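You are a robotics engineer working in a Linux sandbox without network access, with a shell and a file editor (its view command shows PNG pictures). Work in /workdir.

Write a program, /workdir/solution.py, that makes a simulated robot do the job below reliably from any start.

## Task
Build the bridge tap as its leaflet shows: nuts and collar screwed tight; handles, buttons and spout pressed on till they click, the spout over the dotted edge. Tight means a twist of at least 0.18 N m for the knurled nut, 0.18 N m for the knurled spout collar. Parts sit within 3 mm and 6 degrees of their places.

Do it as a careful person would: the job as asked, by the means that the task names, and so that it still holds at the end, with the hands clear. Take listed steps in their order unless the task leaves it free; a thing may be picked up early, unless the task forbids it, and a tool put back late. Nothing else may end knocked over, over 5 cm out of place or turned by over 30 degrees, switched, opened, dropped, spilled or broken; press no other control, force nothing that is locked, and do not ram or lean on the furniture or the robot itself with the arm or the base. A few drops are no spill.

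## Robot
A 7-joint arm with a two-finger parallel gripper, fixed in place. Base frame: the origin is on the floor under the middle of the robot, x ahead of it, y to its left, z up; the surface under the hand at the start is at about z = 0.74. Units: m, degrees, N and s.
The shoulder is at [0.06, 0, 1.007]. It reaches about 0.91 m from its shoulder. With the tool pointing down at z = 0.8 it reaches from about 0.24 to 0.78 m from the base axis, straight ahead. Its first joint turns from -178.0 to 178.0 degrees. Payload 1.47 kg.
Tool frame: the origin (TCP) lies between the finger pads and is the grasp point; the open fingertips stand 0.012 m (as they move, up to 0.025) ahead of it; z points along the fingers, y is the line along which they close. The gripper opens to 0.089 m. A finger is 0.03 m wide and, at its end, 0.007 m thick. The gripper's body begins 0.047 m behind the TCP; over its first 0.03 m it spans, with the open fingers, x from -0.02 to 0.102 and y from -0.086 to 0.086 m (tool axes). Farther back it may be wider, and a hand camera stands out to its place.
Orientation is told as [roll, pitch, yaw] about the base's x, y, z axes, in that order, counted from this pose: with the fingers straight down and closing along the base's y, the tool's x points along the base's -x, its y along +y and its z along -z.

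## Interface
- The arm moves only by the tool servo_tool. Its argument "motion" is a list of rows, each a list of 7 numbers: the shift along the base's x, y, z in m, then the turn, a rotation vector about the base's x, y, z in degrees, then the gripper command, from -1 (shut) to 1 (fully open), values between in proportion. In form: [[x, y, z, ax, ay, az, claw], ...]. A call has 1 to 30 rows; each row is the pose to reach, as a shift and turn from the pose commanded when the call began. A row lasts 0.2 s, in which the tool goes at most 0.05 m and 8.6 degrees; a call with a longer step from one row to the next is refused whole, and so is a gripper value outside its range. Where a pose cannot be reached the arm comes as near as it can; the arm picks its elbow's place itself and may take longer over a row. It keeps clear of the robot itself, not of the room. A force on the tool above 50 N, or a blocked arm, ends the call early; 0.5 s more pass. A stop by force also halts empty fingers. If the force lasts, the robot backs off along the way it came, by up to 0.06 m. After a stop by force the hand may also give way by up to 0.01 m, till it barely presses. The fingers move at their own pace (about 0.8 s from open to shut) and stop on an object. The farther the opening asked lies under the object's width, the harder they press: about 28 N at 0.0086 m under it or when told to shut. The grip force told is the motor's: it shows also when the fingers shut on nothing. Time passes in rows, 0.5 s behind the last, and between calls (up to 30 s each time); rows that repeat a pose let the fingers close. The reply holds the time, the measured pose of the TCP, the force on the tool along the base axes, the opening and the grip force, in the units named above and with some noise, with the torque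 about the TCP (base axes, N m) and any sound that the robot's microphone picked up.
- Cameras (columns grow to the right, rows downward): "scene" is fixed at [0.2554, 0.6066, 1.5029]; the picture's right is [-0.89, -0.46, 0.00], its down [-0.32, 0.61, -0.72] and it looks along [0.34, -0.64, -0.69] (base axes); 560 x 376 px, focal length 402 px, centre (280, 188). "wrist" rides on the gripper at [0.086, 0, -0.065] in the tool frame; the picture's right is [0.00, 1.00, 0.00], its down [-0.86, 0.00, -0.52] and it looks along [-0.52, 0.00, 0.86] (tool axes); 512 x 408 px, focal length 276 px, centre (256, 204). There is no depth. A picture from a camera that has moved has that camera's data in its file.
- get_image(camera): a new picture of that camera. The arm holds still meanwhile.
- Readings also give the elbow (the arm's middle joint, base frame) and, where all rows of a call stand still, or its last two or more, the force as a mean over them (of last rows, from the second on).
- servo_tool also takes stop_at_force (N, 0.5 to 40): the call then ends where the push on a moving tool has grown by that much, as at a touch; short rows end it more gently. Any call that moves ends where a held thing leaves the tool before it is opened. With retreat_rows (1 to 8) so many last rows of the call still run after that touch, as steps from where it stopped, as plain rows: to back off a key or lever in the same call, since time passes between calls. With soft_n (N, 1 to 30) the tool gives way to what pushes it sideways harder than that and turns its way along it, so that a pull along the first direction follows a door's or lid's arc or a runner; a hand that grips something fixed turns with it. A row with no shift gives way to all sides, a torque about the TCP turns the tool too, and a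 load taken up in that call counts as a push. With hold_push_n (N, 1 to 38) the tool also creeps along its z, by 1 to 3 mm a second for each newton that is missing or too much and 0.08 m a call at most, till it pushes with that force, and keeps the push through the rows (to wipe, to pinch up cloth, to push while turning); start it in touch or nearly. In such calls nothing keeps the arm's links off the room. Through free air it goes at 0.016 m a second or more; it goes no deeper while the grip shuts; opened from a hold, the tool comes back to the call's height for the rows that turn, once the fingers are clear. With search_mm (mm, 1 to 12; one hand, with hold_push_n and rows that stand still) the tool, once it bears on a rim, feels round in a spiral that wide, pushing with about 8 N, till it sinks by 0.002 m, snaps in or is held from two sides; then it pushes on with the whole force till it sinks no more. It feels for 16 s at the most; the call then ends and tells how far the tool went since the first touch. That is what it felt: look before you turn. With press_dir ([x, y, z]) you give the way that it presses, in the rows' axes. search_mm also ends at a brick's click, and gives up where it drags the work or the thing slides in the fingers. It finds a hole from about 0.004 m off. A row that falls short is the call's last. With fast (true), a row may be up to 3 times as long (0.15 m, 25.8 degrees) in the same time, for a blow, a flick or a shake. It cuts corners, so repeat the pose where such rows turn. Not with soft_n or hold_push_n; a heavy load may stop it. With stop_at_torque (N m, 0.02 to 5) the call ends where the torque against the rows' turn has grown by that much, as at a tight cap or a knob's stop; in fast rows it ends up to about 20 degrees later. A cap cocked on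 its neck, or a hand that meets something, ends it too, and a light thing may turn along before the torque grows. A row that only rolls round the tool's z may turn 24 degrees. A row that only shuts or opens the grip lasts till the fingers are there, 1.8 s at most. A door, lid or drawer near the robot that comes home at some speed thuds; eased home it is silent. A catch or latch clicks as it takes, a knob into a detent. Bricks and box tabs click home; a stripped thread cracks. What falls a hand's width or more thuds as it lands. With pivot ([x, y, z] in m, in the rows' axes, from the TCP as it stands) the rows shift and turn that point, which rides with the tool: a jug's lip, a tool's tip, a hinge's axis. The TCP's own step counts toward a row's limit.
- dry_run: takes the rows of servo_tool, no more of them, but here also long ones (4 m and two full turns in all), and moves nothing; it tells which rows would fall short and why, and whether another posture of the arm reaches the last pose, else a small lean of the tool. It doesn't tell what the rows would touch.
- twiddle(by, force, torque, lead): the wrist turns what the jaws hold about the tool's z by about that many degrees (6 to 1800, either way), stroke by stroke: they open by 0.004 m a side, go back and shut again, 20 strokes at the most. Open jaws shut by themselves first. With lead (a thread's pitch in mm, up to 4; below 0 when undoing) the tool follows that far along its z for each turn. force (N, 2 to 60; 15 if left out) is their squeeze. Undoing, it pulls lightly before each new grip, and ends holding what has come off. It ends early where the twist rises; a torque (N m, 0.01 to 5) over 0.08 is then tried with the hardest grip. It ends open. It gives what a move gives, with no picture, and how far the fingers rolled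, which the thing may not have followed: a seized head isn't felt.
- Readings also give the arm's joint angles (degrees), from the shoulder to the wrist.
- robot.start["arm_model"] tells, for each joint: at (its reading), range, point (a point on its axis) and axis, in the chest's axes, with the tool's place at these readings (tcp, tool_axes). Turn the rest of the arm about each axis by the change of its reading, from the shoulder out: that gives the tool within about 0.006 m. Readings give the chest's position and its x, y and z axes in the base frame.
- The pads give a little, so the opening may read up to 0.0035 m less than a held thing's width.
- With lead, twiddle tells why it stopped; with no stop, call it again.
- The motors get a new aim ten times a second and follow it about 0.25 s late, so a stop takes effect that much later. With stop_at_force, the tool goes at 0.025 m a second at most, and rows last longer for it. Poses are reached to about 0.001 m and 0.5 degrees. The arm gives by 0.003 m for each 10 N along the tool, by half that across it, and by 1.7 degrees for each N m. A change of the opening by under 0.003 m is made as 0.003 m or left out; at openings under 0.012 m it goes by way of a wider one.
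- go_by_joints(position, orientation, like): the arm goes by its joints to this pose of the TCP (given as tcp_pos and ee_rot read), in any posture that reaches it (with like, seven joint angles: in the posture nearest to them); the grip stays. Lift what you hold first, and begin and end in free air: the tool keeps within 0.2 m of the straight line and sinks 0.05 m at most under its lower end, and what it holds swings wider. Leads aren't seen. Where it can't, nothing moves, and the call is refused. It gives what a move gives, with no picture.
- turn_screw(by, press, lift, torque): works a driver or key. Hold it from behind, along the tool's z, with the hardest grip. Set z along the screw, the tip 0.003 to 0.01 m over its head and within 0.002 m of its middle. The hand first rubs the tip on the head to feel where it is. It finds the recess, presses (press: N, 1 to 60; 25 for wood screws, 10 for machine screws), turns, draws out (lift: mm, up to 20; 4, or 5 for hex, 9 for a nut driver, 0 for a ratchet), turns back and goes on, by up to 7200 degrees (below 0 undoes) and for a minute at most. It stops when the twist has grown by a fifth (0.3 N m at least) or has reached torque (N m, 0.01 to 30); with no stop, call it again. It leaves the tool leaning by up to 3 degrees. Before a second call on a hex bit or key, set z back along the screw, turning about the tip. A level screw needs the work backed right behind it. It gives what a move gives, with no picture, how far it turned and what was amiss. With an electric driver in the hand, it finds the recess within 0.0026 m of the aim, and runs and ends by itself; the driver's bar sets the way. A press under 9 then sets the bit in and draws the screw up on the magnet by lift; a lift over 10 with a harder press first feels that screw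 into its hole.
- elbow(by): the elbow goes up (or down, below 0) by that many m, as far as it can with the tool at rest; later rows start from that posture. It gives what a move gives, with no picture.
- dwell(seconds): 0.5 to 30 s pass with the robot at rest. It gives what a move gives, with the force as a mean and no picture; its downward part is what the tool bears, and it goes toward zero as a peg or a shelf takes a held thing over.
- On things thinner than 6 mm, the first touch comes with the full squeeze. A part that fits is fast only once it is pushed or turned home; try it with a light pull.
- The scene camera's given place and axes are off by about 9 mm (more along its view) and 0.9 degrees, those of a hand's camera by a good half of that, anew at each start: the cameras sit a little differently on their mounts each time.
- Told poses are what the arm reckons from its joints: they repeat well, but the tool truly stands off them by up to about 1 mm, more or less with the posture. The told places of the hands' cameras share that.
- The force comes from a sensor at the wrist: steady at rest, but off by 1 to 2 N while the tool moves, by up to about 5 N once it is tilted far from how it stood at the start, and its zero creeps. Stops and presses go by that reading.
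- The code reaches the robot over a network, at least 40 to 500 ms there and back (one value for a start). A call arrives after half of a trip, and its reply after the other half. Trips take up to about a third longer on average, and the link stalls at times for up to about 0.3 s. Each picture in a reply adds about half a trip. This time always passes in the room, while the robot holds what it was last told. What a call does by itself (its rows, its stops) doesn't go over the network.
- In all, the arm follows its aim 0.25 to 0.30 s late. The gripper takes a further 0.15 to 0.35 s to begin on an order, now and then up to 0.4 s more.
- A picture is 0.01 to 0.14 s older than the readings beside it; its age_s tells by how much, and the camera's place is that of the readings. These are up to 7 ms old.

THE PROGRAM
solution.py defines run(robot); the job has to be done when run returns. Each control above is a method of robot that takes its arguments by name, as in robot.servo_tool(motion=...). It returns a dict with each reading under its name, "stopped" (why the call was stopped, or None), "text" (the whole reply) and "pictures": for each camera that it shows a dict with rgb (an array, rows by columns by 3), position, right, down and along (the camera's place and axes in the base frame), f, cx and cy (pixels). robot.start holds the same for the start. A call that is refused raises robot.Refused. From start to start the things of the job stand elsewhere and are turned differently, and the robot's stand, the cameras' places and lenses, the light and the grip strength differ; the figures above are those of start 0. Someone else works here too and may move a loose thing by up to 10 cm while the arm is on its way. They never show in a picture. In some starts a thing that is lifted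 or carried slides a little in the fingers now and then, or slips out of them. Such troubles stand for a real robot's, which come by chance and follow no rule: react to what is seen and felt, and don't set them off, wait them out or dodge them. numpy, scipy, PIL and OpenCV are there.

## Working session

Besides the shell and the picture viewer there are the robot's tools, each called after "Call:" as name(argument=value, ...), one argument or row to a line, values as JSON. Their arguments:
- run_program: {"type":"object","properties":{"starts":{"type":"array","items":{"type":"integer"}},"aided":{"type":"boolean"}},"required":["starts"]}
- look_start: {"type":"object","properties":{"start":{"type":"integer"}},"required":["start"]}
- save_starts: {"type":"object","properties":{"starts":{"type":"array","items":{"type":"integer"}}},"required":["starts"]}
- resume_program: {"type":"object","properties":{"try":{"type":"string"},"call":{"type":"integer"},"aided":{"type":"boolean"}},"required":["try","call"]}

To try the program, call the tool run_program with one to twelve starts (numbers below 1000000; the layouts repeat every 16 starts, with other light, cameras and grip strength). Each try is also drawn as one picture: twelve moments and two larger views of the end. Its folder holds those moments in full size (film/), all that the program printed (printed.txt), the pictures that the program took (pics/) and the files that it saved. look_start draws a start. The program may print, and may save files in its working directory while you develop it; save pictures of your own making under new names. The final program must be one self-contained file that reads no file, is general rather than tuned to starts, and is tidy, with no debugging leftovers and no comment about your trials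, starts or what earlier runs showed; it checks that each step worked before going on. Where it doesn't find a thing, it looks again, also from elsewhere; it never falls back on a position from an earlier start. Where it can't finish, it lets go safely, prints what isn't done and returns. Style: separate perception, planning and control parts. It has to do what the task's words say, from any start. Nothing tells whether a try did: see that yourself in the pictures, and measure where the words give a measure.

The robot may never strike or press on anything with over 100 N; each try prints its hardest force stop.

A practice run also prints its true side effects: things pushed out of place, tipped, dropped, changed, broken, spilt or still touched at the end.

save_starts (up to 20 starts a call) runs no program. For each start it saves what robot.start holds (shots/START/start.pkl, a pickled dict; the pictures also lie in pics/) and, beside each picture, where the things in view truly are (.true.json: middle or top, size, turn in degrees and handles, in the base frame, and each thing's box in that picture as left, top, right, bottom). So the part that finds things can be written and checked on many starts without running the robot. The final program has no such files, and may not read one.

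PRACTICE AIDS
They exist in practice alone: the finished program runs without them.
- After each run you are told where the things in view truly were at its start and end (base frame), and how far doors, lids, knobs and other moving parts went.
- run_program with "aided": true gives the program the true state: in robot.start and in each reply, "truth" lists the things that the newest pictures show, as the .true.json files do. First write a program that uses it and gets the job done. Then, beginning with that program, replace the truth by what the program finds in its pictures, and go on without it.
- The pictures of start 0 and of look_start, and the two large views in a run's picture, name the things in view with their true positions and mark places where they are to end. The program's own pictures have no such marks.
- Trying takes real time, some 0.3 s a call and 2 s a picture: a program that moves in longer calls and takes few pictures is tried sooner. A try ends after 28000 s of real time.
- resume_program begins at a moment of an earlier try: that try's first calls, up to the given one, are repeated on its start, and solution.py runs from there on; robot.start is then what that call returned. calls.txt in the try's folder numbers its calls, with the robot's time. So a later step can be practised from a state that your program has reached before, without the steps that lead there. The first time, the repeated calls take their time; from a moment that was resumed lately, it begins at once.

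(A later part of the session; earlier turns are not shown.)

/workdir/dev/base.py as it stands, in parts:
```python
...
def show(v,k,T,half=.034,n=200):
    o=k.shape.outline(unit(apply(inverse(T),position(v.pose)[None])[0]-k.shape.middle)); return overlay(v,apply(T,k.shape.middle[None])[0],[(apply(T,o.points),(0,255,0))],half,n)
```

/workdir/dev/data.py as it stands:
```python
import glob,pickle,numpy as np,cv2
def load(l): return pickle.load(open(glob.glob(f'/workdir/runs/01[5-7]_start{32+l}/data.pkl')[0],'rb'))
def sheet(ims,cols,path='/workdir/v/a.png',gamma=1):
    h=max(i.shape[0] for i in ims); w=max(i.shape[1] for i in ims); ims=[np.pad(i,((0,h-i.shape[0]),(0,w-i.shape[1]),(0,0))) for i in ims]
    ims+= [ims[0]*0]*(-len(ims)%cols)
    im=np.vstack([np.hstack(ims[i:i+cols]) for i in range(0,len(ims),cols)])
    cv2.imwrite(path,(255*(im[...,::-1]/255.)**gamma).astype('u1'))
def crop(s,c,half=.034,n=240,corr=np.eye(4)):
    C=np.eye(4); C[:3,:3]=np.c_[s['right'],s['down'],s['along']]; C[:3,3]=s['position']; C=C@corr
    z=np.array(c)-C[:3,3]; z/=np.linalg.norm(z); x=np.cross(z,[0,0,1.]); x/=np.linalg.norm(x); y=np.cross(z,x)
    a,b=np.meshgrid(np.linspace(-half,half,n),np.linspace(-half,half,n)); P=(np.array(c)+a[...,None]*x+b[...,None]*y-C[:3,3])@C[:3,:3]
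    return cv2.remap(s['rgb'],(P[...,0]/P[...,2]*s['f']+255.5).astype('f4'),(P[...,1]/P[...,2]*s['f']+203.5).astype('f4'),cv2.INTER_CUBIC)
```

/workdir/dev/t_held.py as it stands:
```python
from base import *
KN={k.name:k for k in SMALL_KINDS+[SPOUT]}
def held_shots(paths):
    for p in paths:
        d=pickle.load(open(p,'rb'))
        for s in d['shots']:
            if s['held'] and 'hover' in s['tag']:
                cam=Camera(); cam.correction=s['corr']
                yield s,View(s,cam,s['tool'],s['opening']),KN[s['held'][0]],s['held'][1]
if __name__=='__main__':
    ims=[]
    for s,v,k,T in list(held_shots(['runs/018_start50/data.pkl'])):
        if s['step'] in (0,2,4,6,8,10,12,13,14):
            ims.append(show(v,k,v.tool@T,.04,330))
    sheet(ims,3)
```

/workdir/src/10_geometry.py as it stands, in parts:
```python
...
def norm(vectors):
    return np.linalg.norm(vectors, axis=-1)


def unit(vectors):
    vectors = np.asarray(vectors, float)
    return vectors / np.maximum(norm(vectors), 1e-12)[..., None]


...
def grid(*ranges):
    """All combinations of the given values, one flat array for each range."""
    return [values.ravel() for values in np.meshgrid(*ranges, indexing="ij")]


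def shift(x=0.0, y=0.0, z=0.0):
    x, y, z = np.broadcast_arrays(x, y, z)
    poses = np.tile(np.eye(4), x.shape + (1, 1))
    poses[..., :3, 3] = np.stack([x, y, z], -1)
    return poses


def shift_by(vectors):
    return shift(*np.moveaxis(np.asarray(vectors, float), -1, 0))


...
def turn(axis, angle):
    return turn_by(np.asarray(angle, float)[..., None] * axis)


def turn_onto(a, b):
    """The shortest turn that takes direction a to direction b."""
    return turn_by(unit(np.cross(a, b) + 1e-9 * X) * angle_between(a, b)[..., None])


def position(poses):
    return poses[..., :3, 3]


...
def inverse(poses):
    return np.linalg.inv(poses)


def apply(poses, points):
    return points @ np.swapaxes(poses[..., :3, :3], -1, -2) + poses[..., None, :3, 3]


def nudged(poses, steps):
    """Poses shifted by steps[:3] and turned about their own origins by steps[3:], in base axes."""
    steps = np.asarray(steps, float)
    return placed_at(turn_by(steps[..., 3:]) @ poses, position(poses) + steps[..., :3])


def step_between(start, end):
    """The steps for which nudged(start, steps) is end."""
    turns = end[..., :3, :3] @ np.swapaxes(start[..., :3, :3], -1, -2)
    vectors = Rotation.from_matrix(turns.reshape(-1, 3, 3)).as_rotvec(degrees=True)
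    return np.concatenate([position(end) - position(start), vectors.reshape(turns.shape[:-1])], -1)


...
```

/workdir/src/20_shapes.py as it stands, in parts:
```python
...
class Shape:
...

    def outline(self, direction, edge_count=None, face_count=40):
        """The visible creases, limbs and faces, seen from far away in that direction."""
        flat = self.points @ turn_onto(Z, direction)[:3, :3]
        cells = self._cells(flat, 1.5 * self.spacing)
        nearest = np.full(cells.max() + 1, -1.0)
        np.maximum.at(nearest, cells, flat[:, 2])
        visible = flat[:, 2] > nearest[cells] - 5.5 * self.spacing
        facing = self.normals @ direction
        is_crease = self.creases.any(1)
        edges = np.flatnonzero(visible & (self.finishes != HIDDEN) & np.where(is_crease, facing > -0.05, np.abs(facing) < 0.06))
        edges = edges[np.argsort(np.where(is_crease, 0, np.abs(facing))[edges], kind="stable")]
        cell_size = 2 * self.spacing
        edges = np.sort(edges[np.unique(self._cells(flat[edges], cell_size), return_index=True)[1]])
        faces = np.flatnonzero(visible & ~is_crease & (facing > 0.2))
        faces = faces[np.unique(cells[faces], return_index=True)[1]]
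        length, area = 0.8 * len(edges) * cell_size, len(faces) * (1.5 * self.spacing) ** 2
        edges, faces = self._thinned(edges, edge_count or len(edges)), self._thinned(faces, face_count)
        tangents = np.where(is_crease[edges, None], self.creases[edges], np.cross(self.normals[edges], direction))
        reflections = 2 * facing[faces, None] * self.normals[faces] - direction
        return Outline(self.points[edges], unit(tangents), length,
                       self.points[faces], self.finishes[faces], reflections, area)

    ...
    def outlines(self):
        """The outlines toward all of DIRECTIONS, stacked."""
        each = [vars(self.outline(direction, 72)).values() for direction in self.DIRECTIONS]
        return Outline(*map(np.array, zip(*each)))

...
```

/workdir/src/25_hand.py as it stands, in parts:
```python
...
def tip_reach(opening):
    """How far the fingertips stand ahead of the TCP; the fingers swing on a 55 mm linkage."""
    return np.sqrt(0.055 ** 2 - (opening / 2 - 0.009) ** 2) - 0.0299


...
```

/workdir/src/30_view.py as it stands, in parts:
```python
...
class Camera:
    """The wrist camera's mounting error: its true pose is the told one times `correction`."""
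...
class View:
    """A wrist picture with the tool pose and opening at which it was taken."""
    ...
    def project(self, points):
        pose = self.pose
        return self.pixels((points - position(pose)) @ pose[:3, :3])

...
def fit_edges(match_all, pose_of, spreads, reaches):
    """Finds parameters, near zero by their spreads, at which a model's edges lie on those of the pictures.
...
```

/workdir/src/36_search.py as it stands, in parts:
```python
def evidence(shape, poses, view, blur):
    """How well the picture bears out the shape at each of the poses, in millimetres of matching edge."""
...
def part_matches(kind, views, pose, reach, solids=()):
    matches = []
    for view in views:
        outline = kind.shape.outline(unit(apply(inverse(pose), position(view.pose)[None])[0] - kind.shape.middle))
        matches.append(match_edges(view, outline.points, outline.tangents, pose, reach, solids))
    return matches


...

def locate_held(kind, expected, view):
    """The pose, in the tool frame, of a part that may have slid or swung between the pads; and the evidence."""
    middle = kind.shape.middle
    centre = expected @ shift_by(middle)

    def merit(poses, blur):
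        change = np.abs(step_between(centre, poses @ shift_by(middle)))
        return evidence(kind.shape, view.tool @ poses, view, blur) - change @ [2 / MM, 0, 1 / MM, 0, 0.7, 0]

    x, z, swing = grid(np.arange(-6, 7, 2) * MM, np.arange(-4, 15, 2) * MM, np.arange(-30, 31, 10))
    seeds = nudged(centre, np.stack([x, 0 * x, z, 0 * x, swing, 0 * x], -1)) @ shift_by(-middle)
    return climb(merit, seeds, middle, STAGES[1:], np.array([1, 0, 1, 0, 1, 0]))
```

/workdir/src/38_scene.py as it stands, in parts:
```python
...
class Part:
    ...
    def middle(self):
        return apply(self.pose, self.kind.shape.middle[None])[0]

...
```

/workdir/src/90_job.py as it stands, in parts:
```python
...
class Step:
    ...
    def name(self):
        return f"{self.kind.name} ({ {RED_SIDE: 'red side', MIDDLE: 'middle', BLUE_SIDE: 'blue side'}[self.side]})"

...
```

View /workdir/v/a.png

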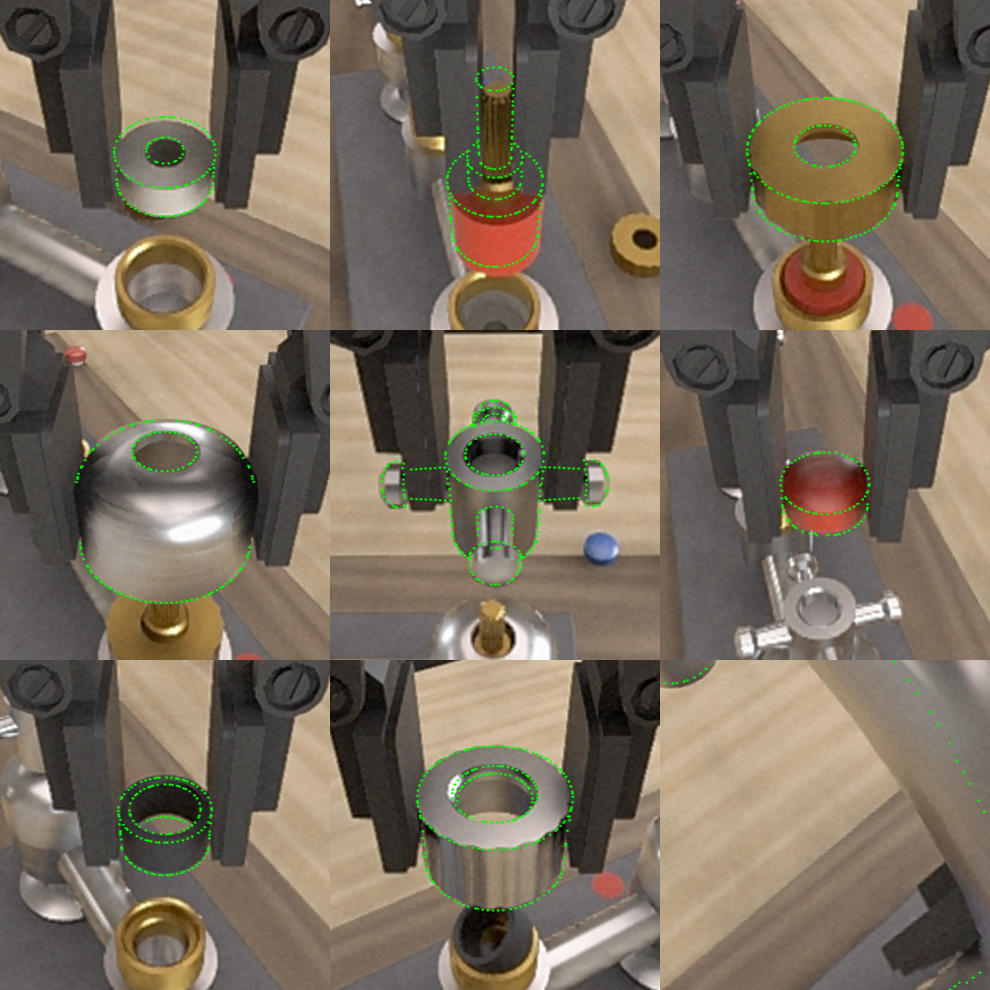

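```bash
cd /workdir/dev; cat > t_x.py <<'E'
from t_held import *
K=np.array([1e3,1e3,1e3,1,1,1])
for s,v,k,T in held_shots(['runs/018_start50/data.pkl','runs/018_start54/data.pkl']):
    c=T@shift_by(k.shape.middle)
    def pose_of(x): return v.tool@nudged(c,[x[0],x[3],x[1],0,x[2],0])@shift_by(-k.shape.middle)
    x,share=fit_edges(lambda p,r:part_matches(k,[v],p,r),pose_of,[.002,.003,4,.0005],(4,3,2,1.5,1.5))
    P=pose_of(x); m=apply(P,k.shape.middle[None])[0]
    t=min([t for t in s['truth'] if not t['name'].startswith('tap ')],key=lambda t:norm(t['centre']-m))
    e=apply(v.tool@T,k.shape.middle[None])[0]
    print(k.name.ljust(16),(x*[1e3,1e3,1,1e3]).round(1),round(share,2),'truth-exp(tool)',(v.tool[:3,:3].T@(t['centre']-e)*1e3).round(1),t['tilt'])
d=pickle.load(open('runs/018_start50/data.pkl','rb'))
ims=[]
for i in (109,110,99,111):
    s=d['shots'][i]; im=s['rgb'].copy()
    if s['held']:
        cam=Camera(); cam.correction=s['corr']; v=View(s,cam,s['tool'],s['opening']); T=v.tool@s['held'][1]
        o=SPOUT.shape.outline(unit(apply(inverse(T),position(v.pose)[None])[0]-SPOUT.shape.middle))
        for u in v.project(apply(T,o.points)): cv2.circle(im,tuple(u.round().astype(int).tolist()),1,(0,255,0),-1)
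    ims.append(im)
sheet(ims,2)
E
OMP_NUM_THREADS=1 python3 t_x.py; sed -n '/mounted: spout collar/,$p' runs/018_start50/log.txt | cut -c1-200
```

```text
valve seat       [-0.9  2.   0.8  0.2] 0.66 truth-exp(tool) [0.3 0.2 1.9] 0
valve seat       [-0.3 -0.1  0.1  0.3] 0.7 truth-exp(tool) [ 0.1 -0.2 -0.3] 0
red cartridge    [ 1.4  1.6  2.1 -0.5] 0.59 truth-exp(tool) [ 0.4 -0.4  3.2] 3
blue cartridge   [-0.6  0.7 -1.6  0.2] 0.58 truth-exp(tool) [ 0.5 -0.1  0.5] 0
knurled nut      [-0.7  0.4  0.1 -0.2] 0.52 truth-exp(tool) [-0.1  0.4  0.1] 0
knurled nut      [-0.5  0.9 -0.3 -0.2] 0.59 truth-exp(tool) [-0.3  0.   0.4] 0
valve shroud     [ 0.7 -0.9 -2.1 -0.2] 0.68 truth-exp(tool) [-0.6 -0.2 -0. ] 0
valve shroud     [ 0.5 -1.3 -2.3 -0. ] 0.68 truth-exp(tool) [ 0.7 -0.4 -0.3] 0
cross handle     [-1.1  1.  -1.   0.2] 0.63 truth-exp(tool) [-0.4  0.3  1.1] 0
cross handle     [ 0.2  0.7 -0.3  0.3] 0.52 truth-exp(tool) [ 1.2 -0.   1. ] 0
red button       [-0.5 -0.1 -0.1  0. ] 0.56 truth-exp(tool) [ 0.6 -0.3 -0.5] 0
blue button      [-0.7 -0.9 -0.   0.1] 0.47 truth-exp(tool) [ 0.8  0.4 -0.2] 0
spout bush       [-0.9  0.2 -2.7 -0.1] 0.63 truth-exp(tool) [ 0.1 -0.2 -0.7] 0
spout collar     [-1.1  0.9 -0.3  0.1] 0.56 truth-exp(tool) [0.  0.4 1.2] 0
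spout            [-1.1  1.2  0.3 -0.1] 0.19 truth-exp(tool) [-0.4  0.6  1. ] 3
valve seat       [-0.9  1.1  0.6  0.3] 0.53 truth-exp(tool) [ 0.3  1.  -0.1] 1
valve seat       [-0.4  0.   0.3 -0.2] 0.62 truth-exp(tool) [-0.2 -0.2 -0.3] 0
red cartridge    [-0.6 -0.6 -1.1  0.2] 0.53 truth-exp(tool) [-0.6  0.6 -0.4] 0
blue cartridge   [-0.  -0.5 -1.1  0. ] 0.47 truth-exp(tool) [-0.1  0.6  0.7] 0
knurled nut      [ 0.1  0.8 -0.1  0.4] 0.4 truth-exp(tool) [ 0.3  0.3 -0.3] 1
knurled nut      [-0.4  0.6  0.1  0.4] 0.49 truth-exp(tool) [-0.7 -0.3  0.7] 0
knurled nut      [0.3 0.1 0.  0.3] 0.48 truth-exp(tool) [-0.  -0.1 -0.5] 0
knurled nut      [0.1 0.4 0.1 0.3] 0.5 truth-exp(tool) [ 0.1  0.6 -0.4] 1
knurled nut      [-1.   0.6  0.   0.5] 0.51 truth-exp(tool) [-0.4  0.7 -0.7] 0
knurled nut      [ 0.1  0.6 -0.   0.1] 0.49 truth-exp(tool) [-0.4  0.5 -0.4] 0
knurled nut      [-0.4  0.3 -0.5  0.2] 0.49 truth-exp(tool) [ 0.1  0.3 -0.8] 0
mounted: spout collar (middle)
#810 1926s inspect(<spout [ 727.1 -313.9  862.3] tilt 0 >) -> <spout [ 727.1 -313.9  862.3] tilt 0 > 
#810 1926s slanted(<spout [ 727.1 -313.9  862.3] tilt 0 >, [639.2 -49.8 847.5] t0 y-180) -> <g w20/34 lean 30> 
    confirm <spout [ 727.1 -313.9  862.3] tilt 0 >true swan neck spout d[ 0.9 -1.1  0.7] tilt 0 z [0.755, 0.972]
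#825 1962s grip(spout, <g w20/34 lean 30>) ->  tcp [ 720.9 -258.   891.1] w20.0 F[ 0. -0.  0.]
    locate_held [-6.7 -0.  -1.6  0.   0.   0. ] true swan neck spout d[-2.3 -6.3  0.9] tilt 3 z [0.925, 1.144]
    locate_body [-0.1 -0.  -0.   0.   0.  -0.2]
#832 1975s hover_over(spout (middle)) -> [638.8 -50.8 986.7] t150 y-105 
#840 1993s feel_down(0.0439, 0.0015) -> True tcp [ 639.3  -50.8 1027.9] w20.0 F[-0.  0. -2.]
#845 2003s feel_down(0.0439, 0.0015) -> True tcp [ 639.6  -50.6 1028.2] w20.0 F[ 0. -0. -2.]
#850 2012s feel_down(0.0434, 0.0015) -> True tcp [ 639.6  -49.5 1028. ] w20.0 F[ 0.  0. -2.]
#855 2021s feel_down(0.0440, 0.0015) -> True tcp [ 638.2  -50.3 1028. ] w20.0 F[ 0.  0. -3.]
#858 2027s feel_down(0.0442, 0.0015) -> True tcp [ 637.8  -51.2 1026.9] w20.0 F[ 0. -0. -2.]
#863 2036s feel_down(0.0436, 0.0015) -> True tcp [ 638.8  -51.2 1027.9] w20.0 F[ 0. -0. -2.]
#868 2046s feel_down(0.0440, 0.0015) -> True tcp [ 639.8  -52.  1027.8] w20.0 F[ 0.  0. -2.]
#871 2052s feel_down(0.0442, 0.0015) -> True tcp [ 640.7  -51.4 1027.9] w20.0 F[ 0.  0. -2.]
#876 2061s feel_down(0.0442, 0.0015) -> True tcp [ 640.7  -49.5 1028. ] w20.0 F[-0.  0. -2.]
#880 2068s feel_down(0.0439, 0.0015) -> True tcp [ 639.4  -49.5 1027. ] w20.0 F[ 0.  0. -2.]
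#885 2078s feel_down(0.0434, 0.0015) -> True tcp [ 638.9  -48.9 1025.8] w20.0 F[ 0.  0. -2.]
#890 2088s feel_down(0.0440, 0.0015) -> True tcp [ 637.8  -50.1 1026.5] w20.0 F[ 1.  0. -3.]
#894 2095s feel_down(0.0440, 0.0015) -> True tcp [ 637.6  -50.5 1024. ] w20.0 F[ 1.  0. -2.]
#910 2129s press(32, 0.9837) -> False tcp [638.5 -47.9 985.6] w20.0 F[ 4.  4. -2.]
    verify true swan neck spout d[-5.  -4.4 -2. ] tilt 3 z [0.842, 1.065]
mounted: spout (middle)
```

View /workdir/v/a.png

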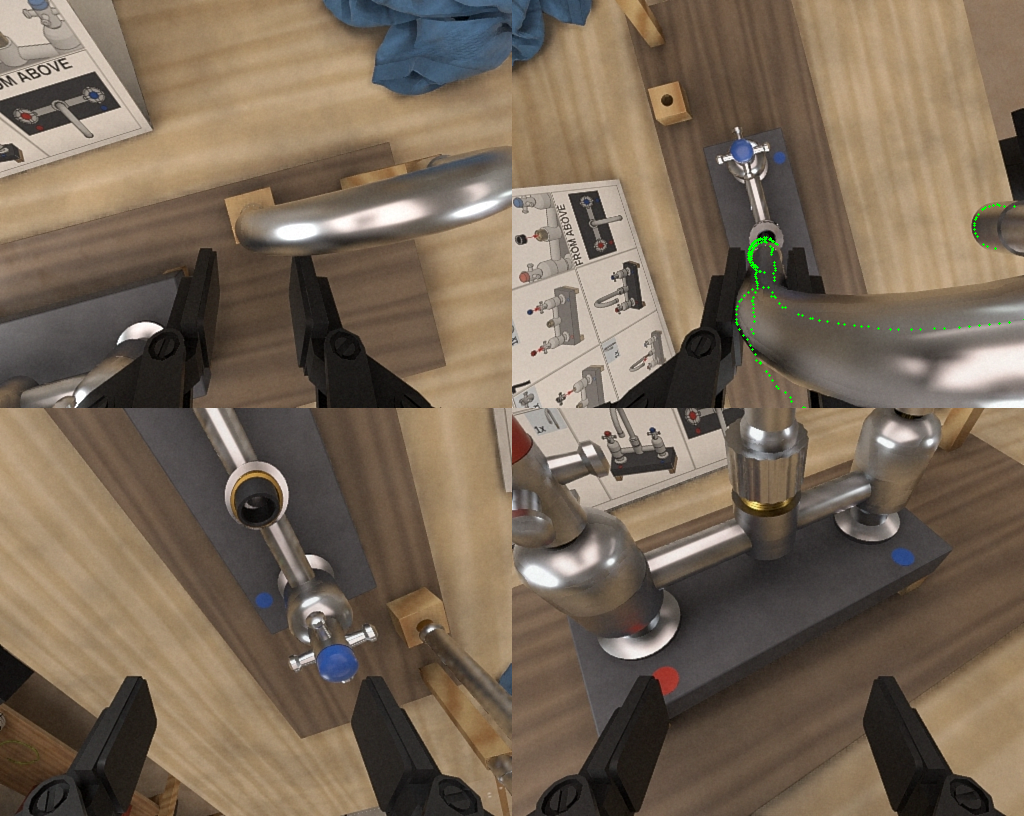

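```bash
cd /workdir; python3 - <<'E'
import re
def sub(path,a,b,n=1):
    s=open(path).read(); assert s.count(a)>=1,(path,a); open(path,'w').write(s.replace(a,b) if n==0 else s.replace(a,b,n))
# perspective outlines
sub('src/20_shapes.py','''    def outline(self, direction, edge_count=None, face_count=40):
        """The visible creases, limbs and faces, seen from far away in that direction."""
        flat = self.points @ turn_onto(Z, direction)[:3, :3]
''','''    def outline(self, eye, edge_count=None, face_count=40):
        """The creases, limbs and faces that are visible from the eye's position."""
        sights = unit(eye - self.points)
        flat = (self.points - eye) @ turn_onto(Z, eye - self.middle)[:3, :3]
        flat[:, :2] *= norm(eye - self.middle) / np.maximum(-flat[:, 2:], 0.03)
''')
sub('src/20_shapes.py','facing = self.normals @ direction','facing = (self.normals * sights).sum(1)')
sub('src/20_shapes.py','np.cross(self.normals[edges], direction))','np.cross(self.normals[edges], sights[edges]))')
sub('src/20_shapes.py','self.normals[faces] - direction','self.normals[faces] - sights[faces]')
sub('src/20_shapes.py','''"""The outlines toward all of DIRECTIONS, stacked."""
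        each = [vars(self.outline(direction, 72)).values() for direction in self.DIRECTIONS]''','''"""The outlines as seen from far away in each of DIRECTIONS, stacked."""
        each = [vars(self.outline(self.middle + 100 * direction, 72)).values() for direction in self.DIRECTIONS]''')
sub('src/36_search.py','kind.shape.outline(unit(apply(inverse(pose), position(view.pose)[None])[0] - kind.shape.middle))','kind.shape.outline(position(inverse(pose) @ view.pose))')
sub('dev/base.py','k.shape.outline(unit(apply(inverse(T),position(v.pose)[None])[0]-k.shape.middle))','k.shape.outline(position(inverse(T)@v.pose))')
s=open('src/36_search.py').read()
s=s[:s.index('\ndef locate_held')]+'''def locate_held(kind, expected, view):
    """The pose, in the tool frame, of a part that may have slid or swung between the pads; and its share of edges found."""
    pads = shift(z=tip_reach(view.opening) - 0.006)

    def pose_of(values):
        x, z, swing = np.moveaxis(values, -1, 0)
        return view.tool @ pads @ shift(x, 0, z) @ turn(Y, swing) @ inverse(pads) @ expected

    def fit(start):
        values, share = fit_edges(lambda pose, reach: part_matches(kind, [view], pose, reach),
                                  lambda values: pose_of(start + values), (0.001, 0.002, 3), (4, 3, 2, 1.5, 1.5))
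        return inverse(view.tool) @ pose_of(start + values), share

    slides = np.stack(grid(np.arange(-6, 7, 2) * MM, np.arange(-4, 13, 2) * MM, np.arange(-24, 25, 6)), -1)
    likeliest = slides[np.argsort(-evidence(kind.shape, pose_of(slides), view, 0.001))[:3]]
    unmoved, slid = fit(np.zeros(3)), max(map(fit, likeliest), key=lambda found: found[1])
    return slid if slid[1] > unmoved[1] + 0.08 else unmoved
'''
open('src/36_search.py','w').write(s)
E
cat > dev/ed.py <<'E'
def sub(path,a,b):
    path='/workdir/'+path; s=open(path).read(); assert s.count(a)==1,(path,s.count(a),a); open(path,'w').write(s.replace(a,b))
def between(path,a,b,new):
    "replace from the start of a up to (not including) b"
    path='/workdir/'+path; s=open(path).read(); assert s.count(a)==1,(path,s.count(a),a); i=s.index(a); j=s.index(b,i+1) if b else len(s); open(path,'w').write(s[:i]+new+s[j:])
E
cd dev; cat > t_x.py <<'E'
from t_held import *
K=np.array([1e3,1e3,1e3,1,1,1]); rng=np.random.default_rng(0)
for s,v,k,T in held_shots(['runs/018_start50/data.pkl','runs/018_start54/data.pkl']):
    M=shift_by(k.shape.middle); t0=time.time()
    P,share=locate_held(k,T,v); out=[]
    for _ in range(4):
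        st=np.array([rng.uniform(-.003,.003),0,rng.uniform(-.007,.001),0,rng.uniform(-10,10),0]); T2=nudged(T@M,st)@inverse(M)
        P2,sh=locate_held(k,T2,v); out.append((step_between(P@M,P2@M)*K)[[0,2,4]].round(1))
    print(k.name.ljust(16),(step_between(T@M,P@M)*K)[[0,2,4]].round(1),round(share,2),'|',*out)
print(time.time()-t0)
E
OMP_NUM_THREADS=1 python3 t_x.py
```

```text
Traceback (most recent call last):
  File "/workdir/dev/t_x.py", line 5, in <module>
    P,share=locate_held(k,T,v); out=[]
            ~~~~~~~~~~~^^^^^^^
  File "/workdir/src/36_search.py", line 112, in locate_held
    likeliest = slides[np.argsort(-evidence(kind.shape, pose_of(slides), view, 0.001))[:3]]
                                   ~~~~~~~~^^^^^^^^^^^^^^^^^^^^^^^^^^^^^^^^^^^^^^^^^^
  File "/workdir/src/36_search.py", line 7, in evidence
    table, index = shape.outlines, (toward_camera @ shape.DIRECTIONS.T).argmax(1)
                   ^^^^^^^^^^^^^^
  File "/workdir/src/20_shapes.py", line 69, in outlines
    each = [vars(self.outline(self.middle + 100 * direction, 72)).values() for direction in self.DIRECTIONS]
                 ~~~~~~~~~~~~^^^^^^^^^^^^^^^^^^^^^^^^^^^^^^^^^^^
  File "/workdir/src/20_shapes.py", line 56, in outline
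    edges = np.sort(edges[np.unique(self._cells(flat[edges], cell_size), return_index=True)[1]])
                                    ~~~~~~~~~~~^^^^^^^^^^^^^^^^^^^^^^^^
  File "/workdir/src/20_shapes.py", line 83, in _cells
    index = ((flat[:, :2] - flat[:, :2].min(0)) / size).astype(int)
                            ~~~~~~~~~~~~~~~^^^
ValueError: zero-size array to reduction operation minimum which has no identity
```

```bash
cd /workdir/dev; python3 -c "
from ed import *
sub('src/20_shapes.py','np.full(cells.max() + 1, -1.0)','np.full(cells.max() + 1, -np.inf)')"; OMP_NUM_THREADS=1 python3 t_x.py
```

```text
valve seat       [-3.4  4.4  0.8] 0.72 | [ 0.1 -0.1 -0.8] [-2.   2.  -3.4] [-0.1  0.1 -1.1] [ 0.6 -0.6 -0.6]
valve seat       [-4.7  3.8 -3.6] 0.68 | [ 0.8 -0.6  1.7] [ 2.9 -2.5  3.2] [-0.4  0.5  0.6] [-0.   0.1  0.8]
red cartridge    [1.2 1.9 2.5] 0.47 | [-2.9  3.9  3. ] [ 1.7 -2.2 -0.5] [-2.2  3.   2.4] [-0.7  1.1  1. ]
blue cartridge   [-0.2 -0.4 -0.6] 0.48 | [0.4 1.1 9.6] [ 0.4 -0.5 -0.5] [-1.1  2.1 -1. ] [-1.7  2.9 -0.7]
knurled nut      [-0.3  0.1 -0.2] 0.49 | [-1.6  0.9  3. ] [-1.4  0.9 -6. ] [-4.   3.8 -2.2] [-2.2  2.  -2. ]
knurled nut      [-0.1  0.6  0. ] 0.49 | [-2.5  2.4 -1.9] [-1.2  1.2 -1.2] [-1.4  1.4 -1.3] [-5.8  5.1 -4. ]
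valve shroud     [ 0.4 -0.7 -1.7] 0.65 | [-0.1  0.1 -0. ] [-0.4  0.7 -4.7] [ 2.  -2.2  6.8] [-0.7  1.  -4.1]
valve shroud     [ 0.3 -1.1 -1.1] 0.66 | [ 0.1 -0.2  1. ] [-0.1  0.2 -1. ] [-1.1  1.  -1.9] [ -0.1   1.2 -14.6]
cross handle     [-0.3  0.2 -0.7] 0.61 | [-0.3  0.3  0. ] [-1.1  1.1 -0.2] [-1.   1.  -0.1] [-1.6  1.6 -0.5]
cross handle     [ 0.5  0.4 -0.4] 0.57 | [ 0.6 -0.4  0.6] [ -3.5  -0.8 -10.3] [-0.7  0.6 -0.1] [-3.   0.2 -8.1]
red button       [-0.3 -0.5 -0.9] 0.52 | [-4.9  6.2  3.5] [ 1.4 -2.4 -4.2] [ 2.8 -4.  -6.4] [-0.4  0.4  0.3]
blue button      [-0.4 -1.3  0.3] 0.5 | [-3.7  4.3  1.3] [-0.2  0.2  1.4] [-0.9  0.8  0.2] [-2.7  2.6 -1.9]
spout bush       [-0.6  0.  -2.5] 0.59 | [-0.   0.1 -1.6] [-1.4  1.5 -0.3] [-1.5  1.6 -0.7] [-2.3  2.5 -2. ]
spout collar     [-0.4  0.2  0.2] 0.5 | [-0.5  0.4  0. ] [-1.7  1.6 -1. ] [-0.2  0.2  0.4] [-0.5  0.5  0. ]
spout            [-0.1  0.1  0.3] 0.2 | [ 2.5 -2.7 -3.2] [ 3.4 -4.1 -5.5] [ 2.5 -0.3  3.2] [3.3 1.5 6. ]
valve seat       [-3.9  3.8 -1.2] 0.63 | [ 6.1 -5.3  4.3] [-0.4  0.4 -0.3] [ 1.  -1.   1.1] [ 0.2 -0.2 -1.2]
valve seat       [-0.3 -0.   0.4] 0.63 | [-3.7  3.2 -2.7] [-3.2  2.8 -2.1] [-2.8  2.4 -2.3] [-3.2  2.8 -2. ]
red cartridge    [-0.4 -1.  -0.8] 0.55 | [-2.8  3.7  0.3] [-1.9 -0.5  5.8] [-4.3  5.4  2.4] [-2.4  3.3  0.1]
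blue cartridge   [-0.2 -0.2 -1. ] 0.44 | [-4.9  7.4 -0.5] [-2.6  3.5  0.8] [-4.9  5.5  3.9] [ 1.9 -2.4 -1.8]
knurled nut      [ 0.   0.8 -0.2] 0.33 | [-2.7  2.5 -2. ] [-1.9  1.8 -1.4] [-0.7  0.7 -0.7] [-1.9  1.8 -1.6]
knurled nut      [0.1 0.2 0.2] 0.38 | [-1.4  1.3  1.2] [-0.  -0.   0.5] [-2.7  2.3 -2.1] [-2.2  1.8 -1.8]
knurled nut      [-0.   0.4 -0.1] 0.42 | [ 2.6 -2.1  1.5] [-1.9  1.7 -1.3] [ 1.4 -1.3  2.2] [-0.8  0.5 -1.7]
knurled nut      [0.1 0.2 0.2] 0.41 | [-4.9  6.4  1.5] [-4.7  4.  -3.5] [ 0.8 -0.7 -0.5] [-1.1  1.  -1.3]
knurled nut      [-0.1 -0.2  0.7] 0.37 | [ 2.6 -2.9  5.4] [ 2.8 -2.9  4.6] [ 2.7 -2.9  4.8] [-2.3  2.  -1.2]
knurled nut      [ 0.1  0.5 -0. ] 0.48 | [-3.2  2.9 -2.4] [-2.2  2.  -1.6] [-0.7  0.7 -0.6] [ 0.3 -0.2  0.3]
knurled nut      [-0.   0.1  0. ] 0.42 | [-1.7  1.5 -1.4] [ 1.4 -1.6  4.2] [-3.6  3.2 -2.4] [-4.5  3.9 -3. ]
0.5609622001647949
```

```bash
cd /workdir/dev; python3 - <<'E'
from ed import *
between('src/36_search.py','def locate_held',None,'''def locate_held(kind, expected, view):
    """The pose, in the tool frame, of an upright part that may have slid down or swung between the pads.

    Also gives the share of its edges that was found. A swing is believed only where it explains the picture better.
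    """
    pads = shift(z=tip_reach(view.opening) - 0.006)

    def pose_of(values):
        slide, swing = np.moveaxis(values, -1, 0)
        return view.tool @ pads @ turn(Y, swing) @ inverse(pads) @ expected @ shift(z=-slide)

    def fit(start, spreads):
        values, share = fit_edges(lambda pose, reach: part_matches(kind, [view], pose, reach),
                                  lambda values: pose_of(start + values), spreads, (3, 2, 1.5, 1.5))
        return inverse(view.tool) @ pose_of(start + values), share

    def best_fit(swings, spreads):
        starts = np.stack(grid(np.arange(-3, 13) * MM, swings), -1)
        likeliest = starts[np.argsort(-evidence(kind.shape, pose_of(starts), view, 0.0005))[:3]]
        return max((fit(start, spreads) for start in [np.zeros(2), *likeliest]), key=lambda found: found[1])

    straight, swung = best_fit([0], (0.002, 0.01)), best_fit(np.arange(-24, 25, 3), (0.002, 3))
    return swung if swung[1] > straight[1] + 0.06 else straight
''')
E
cat > t_x.py <<'E'
from t_held import *
K=np.array([1e3,1e3,1e3,1,1,1]); rng=np.random.default_rng(0)
for s,v,k,T in held_shots(['runs/018_start50/data.pkl','runs/018_start54/data.pkl']):
    M=shift_by(k.shape.middle); t0=time.time()
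    P,share=locate_held(k,T,v); out=[]; pads = shift(z=tip_reach(v.opening) - 0.006)
    for j in range(4):
        T2=pads@turn(Y,rng.uniform(-12,12)*(j>0))@inverse(pads)@T@shift(z=rng.uniform(0,.007))
        P2,sh=locate_held(k,T2,v); out.append((step_between(T,P2)*K)[[0,2,4]].round(1))
    print(k.name.ljust(16),(step_between(T,P)*K)[[0,2,4]].round(1),round(share,2),'|',*out)
print(time.time()-t0)
E
OMP_NUM_THREADS=1 python3 t_x.py
```

```text
valve seat       [-0.   0.6 -0. ] 0.54 | [-0.   0.7 -0. ] [0.4 1.  1.9] [ 1.4 -0.1  7.5] [0.5 1.  2.6]
valve seat       [ 0.  -0.4  0. ] 0.61 | [ 0.  -0.4  0. ] [-0.2 -0.4 -1. ] [-0.1 -0.4 -0.5] [-0.1 -0.4 -0.5]
red cartridge    [2.5 2.6 3.5] 0.49 | [2.5 2.6 3.5] [2.4 2.6 3.3] [2.5 2.6 3.6] [2.9 2.5 4.1]
blue cartridge   [-1.5  0.7 -2.3] 0.52 | [-1.5  0.7 -2.3] [-1.5  0.7 -2.3] [-1.6  0.7 -2.4] [-1.5  0.7 -2.2]
knurled nut      [-0.  -0.2 -0. ] 0.47 | [-0.  -0.2 -0. ] [ 0.1 -0.2  0.6] [-0.  -0.2 -0.3] [ 0.1 -0.2  0.4]
knurled nut      [0.  0.5 0. ] 0.49 | [0.  0.5 0. ] [-0.1  0.5 -0.5] [-0.   0.5 -0.3] [-0.1  0.5 -0.4]
valve shroud     [-0.3 -0.4 -1.8] 0.64 | [-0.4 -0.5 -2.6] [-0.3 -0.5 -2.4] [-0.3 -0.4 -2.1] [-0.3 -0.5 -2.2]
valve shroud     [-0.3 -0.9 -2.4] 0.7 | [-0.3 -0.9 -1.9] [-0.3 -0.9 -2. ] [-0.3 -0.9 -2.3] [-0.3 -0.9 -2.1]
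cross handle     [-0.   0.1 -0. ] 0.58 | [-0.   0.1 -0. ] [-0.4  0.2 -0.8] [-0.6  0.2 -1.2] [-0.6  0.2 -1.1]
cross handle     [-0.   0.9 -0. ] 0.53 | [-0.   0.9 -0. ] [-0.  1. -0.] [-0.2  1.  -0.3] [-0.3  1.  -0.5]
red button       [-0.  -0.8 -0. ] 0.54 | [-0.  -0.8 -0. ] [ 0.1 -0.8  0.7] [-0.4 -0.9 -2. ] [ 1.  -0.8  5.1]
blue button      [ 0.  -1.7  0. ] 0.45 | [ 0.  -1.7  0. ] [ 0.3 -1.8  1.4] [-10.2   3.7 -32.2] [ 0.1 -1.7  0.5]
spout bush       [-0.6 -0.3 -2.9] 0.59 | [-0.6 -0.3 -2.9] [-0.6 -0.3 -2.9] [-0.7 -0.2 -3.4] [-0.7 -0.2 -3.1]
spout collar     [ 0.  -0.3  0. ] 0.49 | [ 0.  -0.3  0. ] [-0.3 -0.7 -1.4] [ 0.1 -0.2  0.5] [ 0.1 -0.2  0.3]
spout            [-1.   1.7 -0. ] 0.2 | [-1.   1.6 -0. ] [ 9.8 10.   6.2] [19.7  8.7 10.3] [11.5 17.4  8.2]
valve seat       [ 1.  -0.7  5.7] 0.48 | [ 1.  -0.7  5.7] [0.3 0.3 1.8] [ 1.  -0.7  5.8] [ 1.  -0.7  5.9]
valve seat       [ 0.  -0.3  0. ] 0.63 | [ 0.  -0.3  0. ] [ 0.4 -0.3  2.1] [ 0.1 -0.3  0.8] [ 0.1 -0.3  0.7]
red cartridge    [-0.  -1.5 -0. ] 0.51 | [-0.  -1.6 -0. ] [-0.5 -1.5 -0.7] [-0.5 -1.5 -0.8] [-0.5 -1.5 -0.7]
blue cartridge   [-1.7  0.7 -2.5] 0.46 | [-1.7  0.7 -2.5] [-1.8  0.7 -2.6] [-1.8  0.6 -2.7] [-1.7  0.7 -2.5]
knurled nut      [-0.   0.9 -0. ] 0.33 | [-0.   0.9 -0. ] [-0.   0.8 -0.2] [-0.1  0.9 -0.6] [-0.   0.8 -0.3]
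knurled nut      [0.  0.3 0. ] 0.4 | [0.  0.3 0. ] [-0.   0.3 -0.3] [0.1 0.3 0.4] [0.1 0.3 0.9]
knurled nut      [-0.   0.3 -0. ] 0.43 | [-0.   0.4 -0. ] [0.  0.4 0.2] [0.  0.3 0.1] [-0.   0.3 -0.1]
knurled nut      [0.  0.4 0. ] 0.41 | [0.  0.4 0. ] [-0.1  0.4 -0.4] [-0.   0.4 -0.1] [0.  0.4 0.1]
knurled nut      [ 0.  -0.3  0. ] 0.33 | [ 0.  -0.2  0. ] [ 0.2 -0.4  1.6] [ 0.2 -0.3  1.5] [ 0.2 -0.3  1.1]
knurled nut      [-0.   0.7 -0. ] 0.48 | [-0.   0.6 -0. ] [-0.   0.7 -0.1] [-0.   0.7 -0.2] [-0.   0.7 -0.2]
knurled nut      [0.  0.1 0. ] 0.41 | [0.  0.1 0. ] [0.  0.  0.1] [0.  0.1 0.2] [0.  0.  0.3]
0.8702578544616699
```

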